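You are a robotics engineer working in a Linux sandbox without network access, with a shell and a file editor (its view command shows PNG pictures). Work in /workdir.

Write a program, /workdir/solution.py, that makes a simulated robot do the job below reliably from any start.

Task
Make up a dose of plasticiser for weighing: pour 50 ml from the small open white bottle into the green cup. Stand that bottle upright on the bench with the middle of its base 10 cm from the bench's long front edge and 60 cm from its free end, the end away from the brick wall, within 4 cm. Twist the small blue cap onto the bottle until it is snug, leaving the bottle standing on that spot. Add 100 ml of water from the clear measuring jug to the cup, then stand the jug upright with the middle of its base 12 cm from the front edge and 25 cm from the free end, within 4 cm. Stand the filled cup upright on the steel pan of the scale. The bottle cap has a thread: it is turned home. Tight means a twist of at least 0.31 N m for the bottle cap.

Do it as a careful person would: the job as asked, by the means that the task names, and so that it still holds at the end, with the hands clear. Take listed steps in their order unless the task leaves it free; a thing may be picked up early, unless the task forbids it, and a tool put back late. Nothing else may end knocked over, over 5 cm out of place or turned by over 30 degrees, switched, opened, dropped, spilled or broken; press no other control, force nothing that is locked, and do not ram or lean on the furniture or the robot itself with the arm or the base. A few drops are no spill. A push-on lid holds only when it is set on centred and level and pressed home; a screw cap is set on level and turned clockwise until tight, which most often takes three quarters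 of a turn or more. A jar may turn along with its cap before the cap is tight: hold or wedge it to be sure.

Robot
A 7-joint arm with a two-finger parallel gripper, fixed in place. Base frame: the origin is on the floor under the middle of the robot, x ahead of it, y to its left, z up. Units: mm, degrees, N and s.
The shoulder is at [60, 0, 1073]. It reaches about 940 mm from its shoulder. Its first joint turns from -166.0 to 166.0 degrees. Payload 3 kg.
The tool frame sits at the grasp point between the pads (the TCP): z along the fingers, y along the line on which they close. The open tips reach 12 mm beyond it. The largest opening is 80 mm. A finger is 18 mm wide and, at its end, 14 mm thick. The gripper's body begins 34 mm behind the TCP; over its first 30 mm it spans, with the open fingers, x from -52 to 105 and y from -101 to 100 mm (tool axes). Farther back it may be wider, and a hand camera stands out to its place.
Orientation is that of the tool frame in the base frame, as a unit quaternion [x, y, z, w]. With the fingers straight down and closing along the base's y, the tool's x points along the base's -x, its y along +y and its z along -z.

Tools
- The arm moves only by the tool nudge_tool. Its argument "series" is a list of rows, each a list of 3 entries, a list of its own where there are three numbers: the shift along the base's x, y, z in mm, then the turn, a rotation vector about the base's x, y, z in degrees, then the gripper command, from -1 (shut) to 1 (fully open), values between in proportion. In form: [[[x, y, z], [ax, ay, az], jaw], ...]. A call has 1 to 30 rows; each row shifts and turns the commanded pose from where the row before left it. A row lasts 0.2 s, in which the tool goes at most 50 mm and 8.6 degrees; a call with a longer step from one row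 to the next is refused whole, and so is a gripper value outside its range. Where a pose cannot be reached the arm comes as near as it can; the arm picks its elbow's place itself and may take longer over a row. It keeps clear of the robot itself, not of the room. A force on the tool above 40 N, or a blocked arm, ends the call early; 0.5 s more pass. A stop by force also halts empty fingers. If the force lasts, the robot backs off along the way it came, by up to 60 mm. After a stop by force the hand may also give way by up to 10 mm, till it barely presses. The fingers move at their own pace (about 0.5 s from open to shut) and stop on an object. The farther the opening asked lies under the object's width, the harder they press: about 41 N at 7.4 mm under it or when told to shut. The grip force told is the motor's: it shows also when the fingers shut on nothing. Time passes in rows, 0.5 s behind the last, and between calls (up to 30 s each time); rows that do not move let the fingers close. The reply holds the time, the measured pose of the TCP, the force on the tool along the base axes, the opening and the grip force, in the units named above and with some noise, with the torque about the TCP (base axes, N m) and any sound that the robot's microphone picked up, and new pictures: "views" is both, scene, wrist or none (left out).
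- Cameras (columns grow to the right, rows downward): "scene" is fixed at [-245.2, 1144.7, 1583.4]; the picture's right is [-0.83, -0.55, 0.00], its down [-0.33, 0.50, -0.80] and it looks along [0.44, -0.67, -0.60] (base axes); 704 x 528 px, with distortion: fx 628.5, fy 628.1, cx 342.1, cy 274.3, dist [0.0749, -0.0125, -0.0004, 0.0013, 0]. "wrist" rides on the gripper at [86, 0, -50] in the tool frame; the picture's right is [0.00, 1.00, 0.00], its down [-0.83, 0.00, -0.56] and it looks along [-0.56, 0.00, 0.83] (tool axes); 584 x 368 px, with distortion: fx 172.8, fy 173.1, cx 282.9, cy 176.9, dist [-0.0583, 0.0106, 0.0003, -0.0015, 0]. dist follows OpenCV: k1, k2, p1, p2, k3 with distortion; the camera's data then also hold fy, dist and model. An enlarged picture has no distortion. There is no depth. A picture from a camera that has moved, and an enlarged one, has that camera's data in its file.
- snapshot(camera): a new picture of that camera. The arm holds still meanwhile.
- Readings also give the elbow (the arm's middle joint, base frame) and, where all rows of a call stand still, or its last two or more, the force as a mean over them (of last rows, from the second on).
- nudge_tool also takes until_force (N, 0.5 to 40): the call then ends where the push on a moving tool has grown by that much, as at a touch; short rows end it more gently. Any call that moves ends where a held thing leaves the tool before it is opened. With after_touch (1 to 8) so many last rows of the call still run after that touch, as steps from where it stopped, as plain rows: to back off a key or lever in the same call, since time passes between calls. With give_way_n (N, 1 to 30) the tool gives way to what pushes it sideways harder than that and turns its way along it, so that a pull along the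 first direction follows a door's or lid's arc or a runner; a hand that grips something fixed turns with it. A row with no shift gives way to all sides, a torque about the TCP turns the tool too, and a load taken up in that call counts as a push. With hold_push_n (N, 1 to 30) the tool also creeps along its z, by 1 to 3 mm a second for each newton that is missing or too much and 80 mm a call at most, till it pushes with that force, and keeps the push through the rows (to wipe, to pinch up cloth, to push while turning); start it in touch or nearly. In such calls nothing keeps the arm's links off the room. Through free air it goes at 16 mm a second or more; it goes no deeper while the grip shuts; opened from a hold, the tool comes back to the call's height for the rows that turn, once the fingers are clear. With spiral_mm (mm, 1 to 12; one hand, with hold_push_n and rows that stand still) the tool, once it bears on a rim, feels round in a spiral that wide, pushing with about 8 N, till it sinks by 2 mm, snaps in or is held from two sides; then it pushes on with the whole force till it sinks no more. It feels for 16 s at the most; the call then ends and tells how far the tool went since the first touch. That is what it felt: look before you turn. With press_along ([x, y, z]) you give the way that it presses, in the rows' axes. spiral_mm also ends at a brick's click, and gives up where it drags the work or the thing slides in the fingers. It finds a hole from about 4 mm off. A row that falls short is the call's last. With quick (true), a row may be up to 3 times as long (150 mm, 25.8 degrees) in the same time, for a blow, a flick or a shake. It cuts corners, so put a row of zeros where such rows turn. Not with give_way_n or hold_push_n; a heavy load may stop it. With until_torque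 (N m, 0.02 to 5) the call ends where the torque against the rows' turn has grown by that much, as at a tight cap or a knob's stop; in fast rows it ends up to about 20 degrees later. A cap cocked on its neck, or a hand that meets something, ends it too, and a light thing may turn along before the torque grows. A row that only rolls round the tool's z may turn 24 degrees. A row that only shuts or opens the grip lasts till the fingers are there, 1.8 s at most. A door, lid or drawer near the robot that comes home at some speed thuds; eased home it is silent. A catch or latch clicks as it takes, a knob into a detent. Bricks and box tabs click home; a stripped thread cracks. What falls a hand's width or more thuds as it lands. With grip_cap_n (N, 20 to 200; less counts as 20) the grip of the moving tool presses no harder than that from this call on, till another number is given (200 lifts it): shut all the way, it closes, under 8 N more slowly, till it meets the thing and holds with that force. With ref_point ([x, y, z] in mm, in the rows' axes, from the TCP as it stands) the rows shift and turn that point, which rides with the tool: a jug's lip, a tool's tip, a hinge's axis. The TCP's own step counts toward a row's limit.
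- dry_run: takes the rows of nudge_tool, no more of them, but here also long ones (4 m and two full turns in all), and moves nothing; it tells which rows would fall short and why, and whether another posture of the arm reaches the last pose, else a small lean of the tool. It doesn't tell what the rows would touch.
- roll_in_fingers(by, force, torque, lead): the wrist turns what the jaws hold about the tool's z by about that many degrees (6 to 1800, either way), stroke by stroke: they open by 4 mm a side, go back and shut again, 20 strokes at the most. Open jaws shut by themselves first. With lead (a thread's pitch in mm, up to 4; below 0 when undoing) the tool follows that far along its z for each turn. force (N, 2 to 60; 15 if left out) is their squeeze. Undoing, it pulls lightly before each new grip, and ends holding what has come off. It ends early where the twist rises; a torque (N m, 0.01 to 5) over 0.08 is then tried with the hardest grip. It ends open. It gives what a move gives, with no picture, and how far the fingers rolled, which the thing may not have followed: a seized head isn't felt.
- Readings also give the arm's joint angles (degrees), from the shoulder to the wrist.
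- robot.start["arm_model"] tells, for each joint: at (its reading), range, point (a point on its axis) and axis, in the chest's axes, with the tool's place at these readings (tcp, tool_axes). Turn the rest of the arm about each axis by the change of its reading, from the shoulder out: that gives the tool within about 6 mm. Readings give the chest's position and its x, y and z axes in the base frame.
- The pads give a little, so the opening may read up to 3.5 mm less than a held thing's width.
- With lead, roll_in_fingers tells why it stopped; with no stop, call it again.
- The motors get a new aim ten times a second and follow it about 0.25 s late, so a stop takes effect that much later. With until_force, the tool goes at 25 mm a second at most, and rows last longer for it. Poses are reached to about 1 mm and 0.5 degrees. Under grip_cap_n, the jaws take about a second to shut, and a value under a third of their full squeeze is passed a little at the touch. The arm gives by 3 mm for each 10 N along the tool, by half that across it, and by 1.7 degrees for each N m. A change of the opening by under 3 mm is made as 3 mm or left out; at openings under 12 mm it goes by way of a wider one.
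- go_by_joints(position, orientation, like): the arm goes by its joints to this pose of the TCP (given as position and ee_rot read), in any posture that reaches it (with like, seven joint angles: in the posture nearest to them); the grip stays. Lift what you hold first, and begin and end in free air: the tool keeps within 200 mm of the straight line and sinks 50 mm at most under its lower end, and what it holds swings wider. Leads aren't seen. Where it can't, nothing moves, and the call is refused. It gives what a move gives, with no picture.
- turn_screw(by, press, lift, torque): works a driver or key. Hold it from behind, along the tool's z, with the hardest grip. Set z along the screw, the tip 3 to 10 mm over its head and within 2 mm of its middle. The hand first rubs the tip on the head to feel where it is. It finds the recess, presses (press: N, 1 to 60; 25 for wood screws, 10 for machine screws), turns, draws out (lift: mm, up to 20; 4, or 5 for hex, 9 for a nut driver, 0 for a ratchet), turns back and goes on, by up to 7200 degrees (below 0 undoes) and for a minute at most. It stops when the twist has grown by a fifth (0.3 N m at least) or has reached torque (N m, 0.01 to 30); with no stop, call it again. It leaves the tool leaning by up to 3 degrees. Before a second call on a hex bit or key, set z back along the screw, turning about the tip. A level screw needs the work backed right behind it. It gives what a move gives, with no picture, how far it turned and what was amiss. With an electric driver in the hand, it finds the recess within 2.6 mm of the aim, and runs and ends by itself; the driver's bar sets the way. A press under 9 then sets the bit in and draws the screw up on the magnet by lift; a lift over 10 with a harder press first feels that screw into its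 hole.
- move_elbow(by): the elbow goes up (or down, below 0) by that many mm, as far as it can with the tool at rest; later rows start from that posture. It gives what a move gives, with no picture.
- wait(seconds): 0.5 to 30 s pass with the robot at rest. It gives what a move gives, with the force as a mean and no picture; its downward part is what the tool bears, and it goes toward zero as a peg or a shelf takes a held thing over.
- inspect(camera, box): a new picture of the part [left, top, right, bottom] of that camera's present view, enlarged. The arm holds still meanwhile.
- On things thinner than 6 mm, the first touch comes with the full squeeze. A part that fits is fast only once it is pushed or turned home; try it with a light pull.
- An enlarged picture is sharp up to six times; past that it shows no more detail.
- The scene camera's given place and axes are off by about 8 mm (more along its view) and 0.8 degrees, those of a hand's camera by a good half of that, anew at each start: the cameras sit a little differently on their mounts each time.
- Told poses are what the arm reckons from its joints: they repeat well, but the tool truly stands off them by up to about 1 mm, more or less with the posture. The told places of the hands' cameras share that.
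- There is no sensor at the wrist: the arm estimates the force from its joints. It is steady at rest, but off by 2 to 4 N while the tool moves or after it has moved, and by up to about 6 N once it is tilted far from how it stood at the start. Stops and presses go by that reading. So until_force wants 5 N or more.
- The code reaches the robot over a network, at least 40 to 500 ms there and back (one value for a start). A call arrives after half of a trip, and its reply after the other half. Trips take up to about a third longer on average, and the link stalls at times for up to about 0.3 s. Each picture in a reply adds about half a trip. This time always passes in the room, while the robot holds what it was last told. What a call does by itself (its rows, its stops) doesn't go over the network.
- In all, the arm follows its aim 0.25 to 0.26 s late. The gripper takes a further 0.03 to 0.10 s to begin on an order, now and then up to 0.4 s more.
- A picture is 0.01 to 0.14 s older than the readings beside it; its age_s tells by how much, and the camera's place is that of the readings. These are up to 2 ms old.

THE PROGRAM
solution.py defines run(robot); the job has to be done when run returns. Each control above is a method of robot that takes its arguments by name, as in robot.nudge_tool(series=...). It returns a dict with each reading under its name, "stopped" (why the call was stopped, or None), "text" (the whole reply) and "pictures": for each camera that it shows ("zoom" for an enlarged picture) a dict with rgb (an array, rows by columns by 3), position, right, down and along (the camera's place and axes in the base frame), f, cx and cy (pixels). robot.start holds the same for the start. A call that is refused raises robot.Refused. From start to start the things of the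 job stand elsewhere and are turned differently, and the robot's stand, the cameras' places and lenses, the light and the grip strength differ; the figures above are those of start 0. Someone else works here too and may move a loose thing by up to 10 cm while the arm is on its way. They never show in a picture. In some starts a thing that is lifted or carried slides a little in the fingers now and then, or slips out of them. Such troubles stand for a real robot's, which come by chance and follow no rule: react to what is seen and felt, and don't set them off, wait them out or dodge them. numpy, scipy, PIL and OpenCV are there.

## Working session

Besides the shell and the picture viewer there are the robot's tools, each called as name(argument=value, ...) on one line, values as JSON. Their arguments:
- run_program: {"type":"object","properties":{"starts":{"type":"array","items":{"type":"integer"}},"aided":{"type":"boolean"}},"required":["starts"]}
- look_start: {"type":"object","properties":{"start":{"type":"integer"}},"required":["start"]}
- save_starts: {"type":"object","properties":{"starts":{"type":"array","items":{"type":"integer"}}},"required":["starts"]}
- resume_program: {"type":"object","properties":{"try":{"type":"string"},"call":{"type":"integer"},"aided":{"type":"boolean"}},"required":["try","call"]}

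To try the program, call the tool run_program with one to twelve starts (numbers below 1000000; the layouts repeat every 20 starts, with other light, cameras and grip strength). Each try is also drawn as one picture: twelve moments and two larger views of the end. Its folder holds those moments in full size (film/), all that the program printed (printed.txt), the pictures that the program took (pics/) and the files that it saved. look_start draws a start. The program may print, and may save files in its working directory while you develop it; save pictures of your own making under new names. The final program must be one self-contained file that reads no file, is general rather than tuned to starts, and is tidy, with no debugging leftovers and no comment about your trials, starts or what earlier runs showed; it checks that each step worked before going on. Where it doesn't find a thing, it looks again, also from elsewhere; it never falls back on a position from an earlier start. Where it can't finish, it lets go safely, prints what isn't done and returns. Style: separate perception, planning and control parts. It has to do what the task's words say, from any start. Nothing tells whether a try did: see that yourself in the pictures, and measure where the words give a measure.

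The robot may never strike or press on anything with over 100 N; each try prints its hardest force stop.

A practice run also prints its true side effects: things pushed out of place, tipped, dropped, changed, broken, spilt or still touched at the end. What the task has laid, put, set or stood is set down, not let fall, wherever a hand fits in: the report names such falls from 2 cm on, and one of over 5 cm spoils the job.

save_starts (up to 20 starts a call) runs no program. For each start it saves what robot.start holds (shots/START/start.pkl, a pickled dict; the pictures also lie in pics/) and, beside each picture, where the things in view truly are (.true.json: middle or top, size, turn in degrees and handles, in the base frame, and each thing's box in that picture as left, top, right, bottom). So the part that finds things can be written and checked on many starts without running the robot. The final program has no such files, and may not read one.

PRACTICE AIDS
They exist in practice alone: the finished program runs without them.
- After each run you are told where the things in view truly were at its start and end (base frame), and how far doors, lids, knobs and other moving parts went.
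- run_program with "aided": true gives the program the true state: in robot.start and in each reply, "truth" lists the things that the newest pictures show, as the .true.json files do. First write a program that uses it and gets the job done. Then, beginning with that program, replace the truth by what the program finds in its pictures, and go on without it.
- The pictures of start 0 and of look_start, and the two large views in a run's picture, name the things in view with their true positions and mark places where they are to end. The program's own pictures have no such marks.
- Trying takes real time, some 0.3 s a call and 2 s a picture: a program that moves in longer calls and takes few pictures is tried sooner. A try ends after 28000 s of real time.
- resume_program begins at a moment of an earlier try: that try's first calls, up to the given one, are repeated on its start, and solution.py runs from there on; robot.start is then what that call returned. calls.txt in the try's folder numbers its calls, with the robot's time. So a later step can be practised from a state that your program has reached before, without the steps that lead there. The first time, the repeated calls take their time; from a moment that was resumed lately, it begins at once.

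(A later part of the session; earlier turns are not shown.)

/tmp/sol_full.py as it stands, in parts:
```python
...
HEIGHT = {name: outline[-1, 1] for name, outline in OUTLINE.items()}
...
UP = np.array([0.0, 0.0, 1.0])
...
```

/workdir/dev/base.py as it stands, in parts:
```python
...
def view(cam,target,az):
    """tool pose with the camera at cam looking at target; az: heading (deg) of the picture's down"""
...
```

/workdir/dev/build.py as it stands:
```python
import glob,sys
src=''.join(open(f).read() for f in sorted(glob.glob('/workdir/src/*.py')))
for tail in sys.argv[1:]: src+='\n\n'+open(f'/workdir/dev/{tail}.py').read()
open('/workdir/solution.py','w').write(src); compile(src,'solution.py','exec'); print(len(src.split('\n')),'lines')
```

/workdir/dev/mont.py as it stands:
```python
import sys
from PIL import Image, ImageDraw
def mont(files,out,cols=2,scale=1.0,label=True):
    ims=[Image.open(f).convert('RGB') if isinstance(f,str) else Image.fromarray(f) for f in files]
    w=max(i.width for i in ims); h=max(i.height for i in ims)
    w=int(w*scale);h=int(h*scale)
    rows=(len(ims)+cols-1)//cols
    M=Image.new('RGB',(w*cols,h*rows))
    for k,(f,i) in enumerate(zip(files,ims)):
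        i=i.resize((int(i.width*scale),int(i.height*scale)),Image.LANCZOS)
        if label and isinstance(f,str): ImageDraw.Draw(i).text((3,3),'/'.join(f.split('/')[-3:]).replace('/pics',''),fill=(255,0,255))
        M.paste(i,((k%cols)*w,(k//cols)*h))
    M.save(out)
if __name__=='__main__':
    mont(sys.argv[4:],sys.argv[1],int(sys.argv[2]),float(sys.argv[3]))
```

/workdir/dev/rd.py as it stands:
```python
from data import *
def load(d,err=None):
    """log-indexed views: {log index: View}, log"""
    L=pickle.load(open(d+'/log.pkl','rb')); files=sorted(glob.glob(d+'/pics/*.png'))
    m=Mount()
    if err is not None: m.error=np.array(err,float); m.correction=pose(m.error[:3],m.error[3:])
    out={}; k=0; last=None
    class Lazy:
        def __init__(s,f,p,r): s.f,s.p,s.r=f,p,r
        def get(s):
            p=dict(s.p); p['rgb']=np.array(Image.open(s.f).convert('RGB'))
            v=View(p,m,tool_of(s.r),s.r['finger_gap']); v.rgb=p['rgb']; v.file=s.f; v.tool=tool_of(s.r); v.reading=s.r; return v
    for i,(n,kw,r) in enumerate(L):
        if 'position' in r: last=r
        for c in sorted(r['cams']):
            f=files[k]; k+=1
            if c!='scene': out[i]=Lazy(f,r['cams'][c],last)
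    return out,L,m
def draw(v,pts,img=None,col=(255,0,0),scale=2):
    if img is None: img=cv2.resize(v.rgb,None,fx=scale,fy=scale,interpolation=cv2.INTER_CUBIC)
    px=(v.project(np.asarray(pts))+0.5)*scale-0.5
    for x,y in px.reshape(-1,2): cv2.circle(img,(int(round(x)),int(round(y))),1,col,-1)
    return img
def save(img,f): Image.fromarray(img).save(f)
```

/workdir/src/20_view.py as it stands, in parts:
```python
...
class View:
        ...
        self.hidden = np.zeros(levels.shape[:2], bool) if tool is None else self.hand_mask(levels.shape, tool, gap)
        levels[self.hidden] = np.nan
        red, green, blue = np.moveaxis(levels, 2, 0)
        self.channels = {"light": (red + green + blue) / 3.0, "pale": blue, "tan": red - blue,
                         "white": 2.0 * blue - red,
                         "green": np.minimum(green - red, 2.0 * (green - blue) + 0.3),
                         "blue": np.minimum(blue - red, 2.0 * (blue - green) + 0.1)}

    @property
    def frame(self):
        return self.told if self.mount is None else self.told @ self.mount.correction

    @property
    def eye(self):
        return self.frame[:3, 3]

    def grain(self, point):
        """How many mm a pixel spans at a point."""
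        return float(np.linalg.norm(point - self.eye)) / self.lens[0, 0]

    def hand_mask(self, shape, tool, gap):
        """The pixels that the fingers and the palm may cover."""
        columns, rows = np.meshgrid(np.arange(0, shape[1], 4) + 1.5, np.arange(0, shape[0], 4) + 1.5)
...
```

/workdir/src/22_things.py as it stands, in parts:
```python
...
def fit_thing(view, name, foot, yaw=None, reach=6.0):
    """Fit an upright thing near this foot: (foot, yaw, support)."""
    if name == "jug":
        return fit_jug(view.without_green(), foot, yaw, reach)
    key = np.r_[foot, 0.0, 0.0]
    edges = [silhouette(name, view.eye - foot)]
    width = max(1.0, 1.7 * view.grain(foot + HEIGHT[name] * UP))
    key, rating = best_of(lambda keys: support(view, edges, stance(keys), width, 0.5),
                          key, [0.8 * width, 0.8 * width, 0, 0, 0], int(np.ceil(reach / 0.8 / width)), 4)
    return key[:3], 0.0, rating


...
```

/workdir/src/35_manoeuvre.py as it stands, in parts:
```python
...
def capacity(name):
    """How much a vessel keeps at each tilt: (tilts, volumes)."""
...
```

```bash
cd /workdir && python3 - <<'E'
import re
def sub(f,a,b):
    s=open(f).read(); assert s.count(a)==1,(f,a,s.count(a)); open(f,'w').write(s.replace(a,b))
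sub('src/20_view.py','''    def grain(self, point):
''','''    @property
    def doubt(self):
        """How far off, in mm, an edge may show as long as the camera's mount is not known."""
        return 0.0 if self.mount is not None and self.mount.links else 3.5

    def grain(self, point):
''')
sub('src/22_things.py','width = max(1.0, 1.7 * view.grain(foot + HEIGHT[name] * UP))','width = max(1.0, view.doubt, 1.7 * view.grain(foot + HEIGHT[name] * UP))')
E
python3 - <<'E'
import sys; sys.path.insert(0,'/workdir/dev')
from rd import *
V,L,m=load('/workdir/runs/023_start6')
for i in (3,7,8,12,13):
    v=V[i].get(); foot=np.array([230,340,850.])
    f,_,r=fit_thing(v,'cup',foot,reach=14); print(f-foot,r)
E
python3 dev/build.py tail_log tail_cal; python3 dev/mont.py /tmp/o.png 1 1 runs/019_start21/film.png; cat /tmp/k.py; grep -E "dip|level" runs/019_start21/notes.txt runs/019_start26/notes.txt | cut -d: -f2 | tr '\n' ';'
```

```text
[0.85 2.53 0.  ] 0.915834108988444
[-1.39 -5.42  0.  ] 0.9211450152926974
[-1.84 -5.6   0.  ] 0.9210144678751627
[ 5.6  -0.94  0.  ] 0.9180092281765408
[ 6.05 -1.3   0.  ] 0.9197891023423936
2202 lines
import sys; sys.path.insert(0,'/workdir/dev')
from rd import *
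d='runs/019_start21'
V,L,m=load(d,np.load(d+'/mount.npy'))
ims=[]
for i in (52,87,108,236,292)+tuple(k for k in V if 303<k<316 and L[k][0]=='inspect'):
    v=V[i].get(); t=[x for x in L[i][2]['truth'] if x['name']=='mixing cup'][0]
    foot=np.r_[t['centre'][:2],850.]; f,_,r=fit_thing(v,'cup',foot,reach=6)
    off=v.eye-f
    print(i,(f-foot).round(1),round(r,2),'eye',np.hypot(*off[:2]).round(),off[2].round(),round(v.grain(f),2),round(read_level(v,f),2))
    c=v.project(f+50*UP).astype(int); h=int(62/v.grain(f+85*UP)*1.1)
    im=cv2.getRectSubPix(v.rgb,(2*h,2*h),tuple(map(float,c))); im=cv2.resize(im,(400,400),interpolation=cv2.INTER_CUBIC)
    im=np.clip(im.astype(float)*1.6,0,255).astype(np.uint8); cv2.putText(im,str(i),(4,14),0,0.5,(255,255,0),1); ims.append(im)
while len(ims)%4: ims.append(0*ims[0])
save(np.vstack([np.hstack(ims[k:k+4]) for k in range(0,len(ims),4)]),'/tmp/h.png')
52 level 4.5 0.0;57 dip bottle 68.85;59 level 4.5 0.0;64 dip bottle 74.05;66 level 4.5 0.0;71 dip bottle 76.92;73 level 4.5 0.0;78 dip bottle 79.85;80 level 4.5 0.0;85 dip bottle 82.35;87 level 8.7 18.2;92 dip bottle 84.13;94 level 12.1 33.4;99 dip bottle 85.13;101 level 14.8 45.7;106 dip bottle 85.4;108 level 16.9 55.5;236 level 16.4 53.2;241 dip jug 46.48;243 level 16.4 53.2;248 dip jug 50.15;250 level 16.3 52.7;255 dip jug 54.2;257 level 16.35 52.9;262 dip jug 58.01;264 level 16.6 54.1;269 dip jug 61.89;271 level 16.4 53.2;276 dip jug 66.67;278 level 30.6 123.5;283 dip jug 68.37;285 level 35.0 146.9;290 dip jug 68.71;292 level 36.2 153.4;47 level 4.5 0.0;52 dip bottle 66.44;55 level 4.5 0.0;60 dip bottle 66.75;63 level 4.5 0.0;68 dip bottle 72.24;70 level 4.5 0.0;75 dip bottle 75.94;77 level 4.5 0.0;82 dip bottle 78.84;85 level 4.5 0.0;90 dip bottle 81.64;92 level 4.5 0.0;97 dip bottle 84.45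;100 level 4.5 0.0;105 dip bottle 77.18;108 level 4.5 0.0;113 dip bottle 80.16;116 level 4.5 0.0;153 level 4.5 0.0;158 dip bottle 83.33;160 level 9.9 23.5;165 dip bottle 84.84;167 level 13.9 41.6;172 dip bottle 85.85;174 level 17.4 57.9;393 level 16.9 55.5;398 dip jug 45.93;400 level 16.9 55.5;405 dip jug 49.63;407 level 17.0 56.0;412 dip jug 53.06;415 level 17.1 56.5;420 dip jug 54.38;422 level 17.1 56.5;427 dip jug 58.26;429 level 17.0 56.0;434 dip jug 62.34;437 level 24.7 93.4;442 dip jug 62.07;444 level 27.0 105.0;449 dip jug 64.45;451 level 34.3 143.1;456 dip jug 65.16;458 level 36.6 155.6;
```

run_program(starts=[6], aided=true)

```text
start 6: the program ran to its end; ended at 712 s after 224 calls; force stops 0; side effects: jug is still touched; picture: runs/024_start6/film.png
truly, at the start (base frame, mm): plasticiser bottle middle [484.0, 329.0, 932.0], turned -120.0 degrees; mixing cup middle [230.0, 340.0, 893.0], turned 0.0 degrees; front of the bench top [650.0, 340.0, 850.0], turned 0.0 degrees; measuring jug middle [85.0, 340.0, 922.0], turned 0.0 degrees; bench scale pan top [90.0, 780.0, 955.0], turned 0.0 degrees; masonry sponge middle [220.0, 520.0, 873.0]; mortar dropping middle [350.0, 520.0, 861.0], turned 100.0 degrees; bench scale tare button middle [150.0, 616.0, 914.0], slid to -0.0 (shut 0.0, open 2.0); scrubbing brush middle [47.0, 520.0, 892.0], turned 2.0 degrees; half brick middle [470.0, 555.0, 878.0], turned 8.0 degrees
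truly, at the end (base frame, mm): plasticiser bottle middle [484.0, 329.0, 932.0], turned -120.0 degrees; mixing cup middle [93.0, 725.0, 998.0], turned 121.0 degrees; measuring jug middle [160.0, 617.0, 1194.0], turned 105.0 degrees; bench scale pan top [90.0, 780.0, 955.0], turned 0.0 degrees; mortar pump middle [315.0, 885.0, 1054.0], slid to -0.0 (shut 0.0, open 35.0); bench scale tare button middle [150.0, 616.0, 914.0], slid to -0.0 (shut 0.0, open 2.0); bench scale middle [90.0, 760.0, 1060.0], turned 0.0 degrees; masonry sponge middle [220.0, 520.0, 873.0]; scrubbing brush middle [47.0, 520.0, 892.0], turned 2.0 degrees; power isolator middle [460.0, 788.0, 990.0], turned to 0.0 degrees (shut -90.0, open 0.0)
truly, parts that move: bench scale tare button slides from 0 (shut) to 2 (open) mm: -0 at the start, -0 to -0 on the way, -0 at the end; power isolator turns from -90 (shut) to 0 (open) degrees: 0 at the start, 0 to 0 on the way, 0 at the end; start button slides from 0 (shut) to 5 (open) mm: -0 at the start, -0 to -0 on the way, -0 at the end; mortar pump slides from 0 (shut) to 35 (open) mm: -0 at the start, -0 to -0 on the way, -0 at the end; belt direction switch turns from -40 (shut) to 40 (open) degrees: 40 at the start, 40 to 40 on the way, 40 at the end
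[150. 616. 914.] [  54.9  -165.22   64.  ]
True [150.2 616.  932.3]
look (np.float64(-2.0092754850904604), array([  49.38,  662.99, 1170.61,  194.4 ,    0.  ]))
Traceback (most recent call last):
  File "solution.py", line 2152, in run
    try: _G.get('dev_run',_run)(robot)
         ~~~~~~~~~~~~~~~~~~~~~~^^^^^^^
  File "solution.py", line 2198, in dev_run
    h.carry([best[1]]); display(); h.carry([g])
    ~~~~~~~^^^^^^^^^^^
  File "solution.py", line 1664, in carry
    self.arm.glide(key_path(keys[None], self.grip.held, 20.0, 4.0)[0], speed, turn_speed)
    ~~~~~~~~~~~~~~^^^^^^^^^^^^^^^^^^^^^^^^^^^^^^^^^^^^^^^^^^^^^^^^^^^^^^^^^^^^^^^^^^^^^^^
  File "solution.py", line 1342, in glide
    raise Trouble(f"a move was cut short ({cut})")
<run_path>.Trouble: a move was cut short (out of reach)
```

```bash
cd /workdir && grep -E "dip|level|DISP" runs/024_start6/notes.txt | tr '\n' ';'; ls runs/024_start6/pics/*.png | tail -12; cat > /tmp/d.py <<'E'
import sys; sys.path.insert(0,'/workdir/dev')
from rd import *
d=sys.argv[1]
V,L,m=load(d,np.load(d+'/mount.npy'))
N=[l.split() for l in open(d+'/notes.txt')]
disp=[int(n[0]) for n in N if n[1]=='DISPLAY']; lev=[int(n[0]) for n in N if n[1]=='level']
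ims=[]
for i in disp[:2]+lev[-4:]:
    im=cv2.resize(V[i].get().rgb,(520,400)); cv2.putText(im,str(i),(4,14),0,0.5,(255,255,0),1); ims.append(im)
save(np.vstack([np.hstack(ims[k:k+3]) for k in (0,3)]),'/tmp/o.png')
E
python3 /tmp/d.py runs/024_start6
```

```text
51 DISPLAY;60 DISPLAY;85 level 4.5 0.0;90 dip jug 49.14;91 level 4.5 0.0;96 dip jug 49.89;97 level 4.5 0.0;102 dip jug 50.71;103 level 4.5 0.0;108 dip jug 52.38;109 level 4.5 0.0;114 dip jug 52.73;115 level 4.5 0.0;120 dip jug 53.95;121 level 4.5 0.0;126 dip jug 54.75;127 level 4.5 0.0;132 dip jug 56.31;133 level 4.5 0.0;138 dip jug 57.15;139 level 4.5 0.0;144 dip jug 57.96;145 level 4.5 0.0;150 dip jug 59.14;151 level 4.5 0.0;156 dip jug 60.08;157 level 4.5 0.0;162 dip jug 60.94;163 level 4.5 0.0;168 dip jug 62.13;169 level 4.5 0.0;174 dip jug 63.13;175 level 4.5 0.0;180 dip jug 63.69;181 level 4.5 0.0;186 dip jug 65.24;187 level 4.5 0.0;192 dip jug 66.25;193 level 4.5 0.0;198 dip jug 66.79;199 level 4.5 0.0;204 dip jug 67.94;205 level 4.5 0.0;210 dip jug 69.34;211 level 4.5 0.0;216 dip jug 70.01;217 level 4.5 0.0;222 dip jug 70.97;223 level 10.4 25.7;runs/024_start6/pics/194_zoom.png
runs/024_start6/pics/201_zoom.png
runs/024_start6/pics/207_zoom.png
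runs/024_start6/pics/214_zoom.png
runs/024_start6/pics/221_zoom.png
runs/024_start6/pics/228_zoom.png
runs/024_start6/pics/234_zoom.png
runs/024_start6/pics/241_zoom.png
runs/024_start6/pics/248_zoom.png
runs/024_start6/pics/254_zoom.png
runs/024_start6/pics/261_zoom.png
runs/024_start6/pics/268_zoom.png
```

View /tmp/o.png

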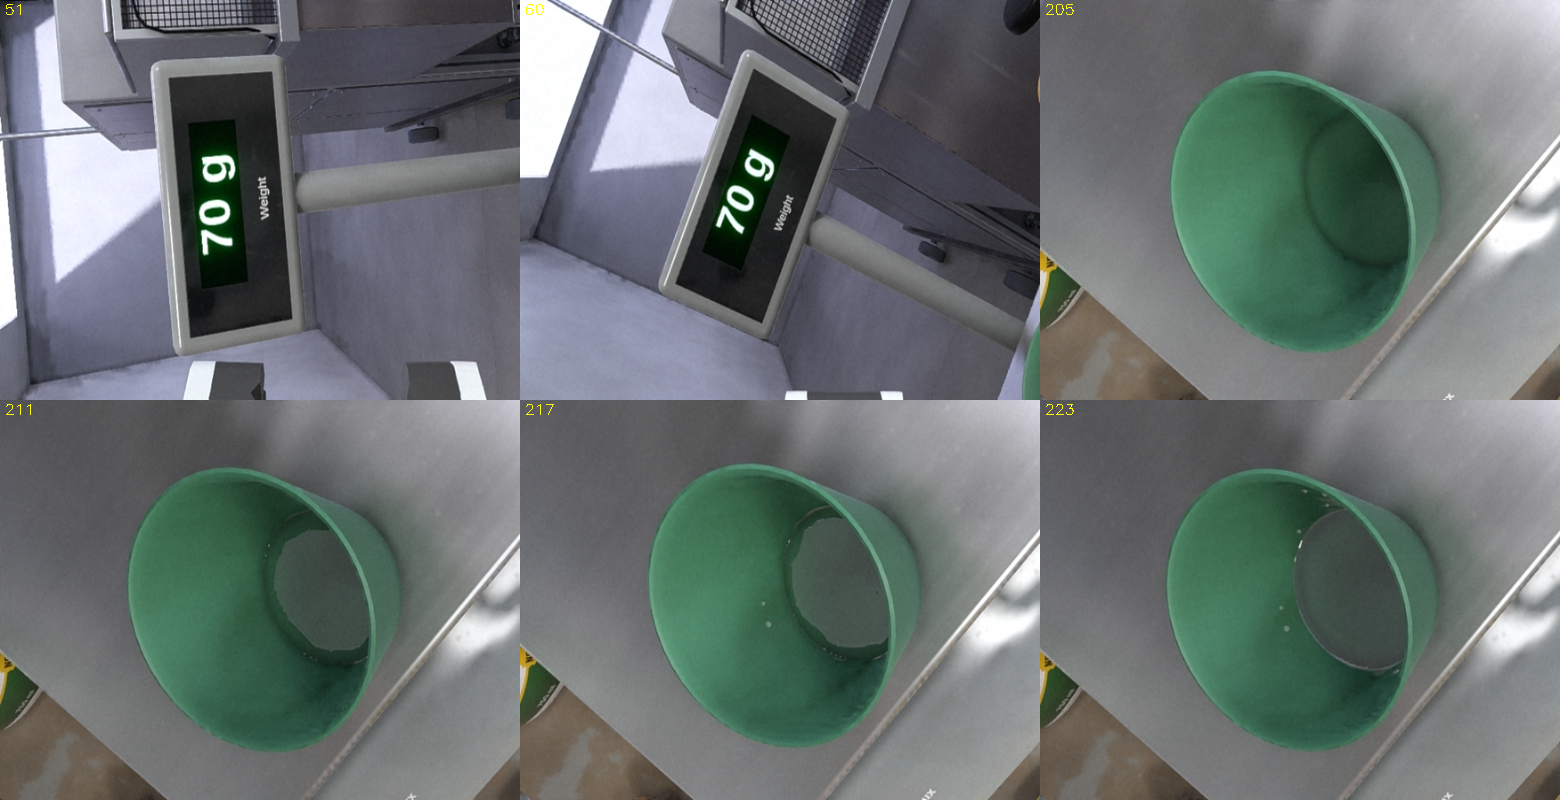

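```bash
cd /workdir && python3 dev/mont.py /tmp/o.png 3 0.75 $(for s in 0 1 2 3 4 5 6 7 8; do ls shots/$s/pics/*scene.png; done); python3 - <<'E'
import sys; sys.path.insert(0,'/workdir/dev')
from rd import *
for n in ('jug','bottle'):
    t,v=capacity(n); print(n,dict(zip(t.round().tolist(),v.round().tolist())))
E
```

```text
jug {40.0: 686.0, 42.0: 650.0, 44.0: 613.0, 46.0: 573.0, 48.0: 531.0, 50.0: 487.0, 52.0: 440.0, 54.0: 393.0, 56.0: 347.0, 58.0: 303.0, 60.0: 261.0, 62.0: 221.0, 64.0: 184.0, 66.0: 149.0, 68.0: 118.0, 70.0: 89.0, 72.0: 64.0, 74.0: 42.0, 76.0: 24.0, 78.0: 10.0, 80.0: 2.0}
bottle {44.0: 451.0, 46.0: 450.0, 48.0: 448.0, 50.0: 446.0, 52.0: 443.0, 54.0: 439.0, 56.0: 435.0, 58.0: 430.0, 60.0: 424.0, 62.0: 417.0, 64.0: 409.0, 66.0: 399.0, 68.0: 388.0, 70.0: 374.0, 72.0: 357.0, 74.0: 336.0, 76.0: 310.0, 78.0: 282.0, 80.0: 253.0, 82.0: 223.0, 84.0: 194.0, 86.0: 164.0, 88.0: 135.0, 90.0: 109.0, 92.0: 82.0, 94.0: 58.0, 96.0: 37.0}
```

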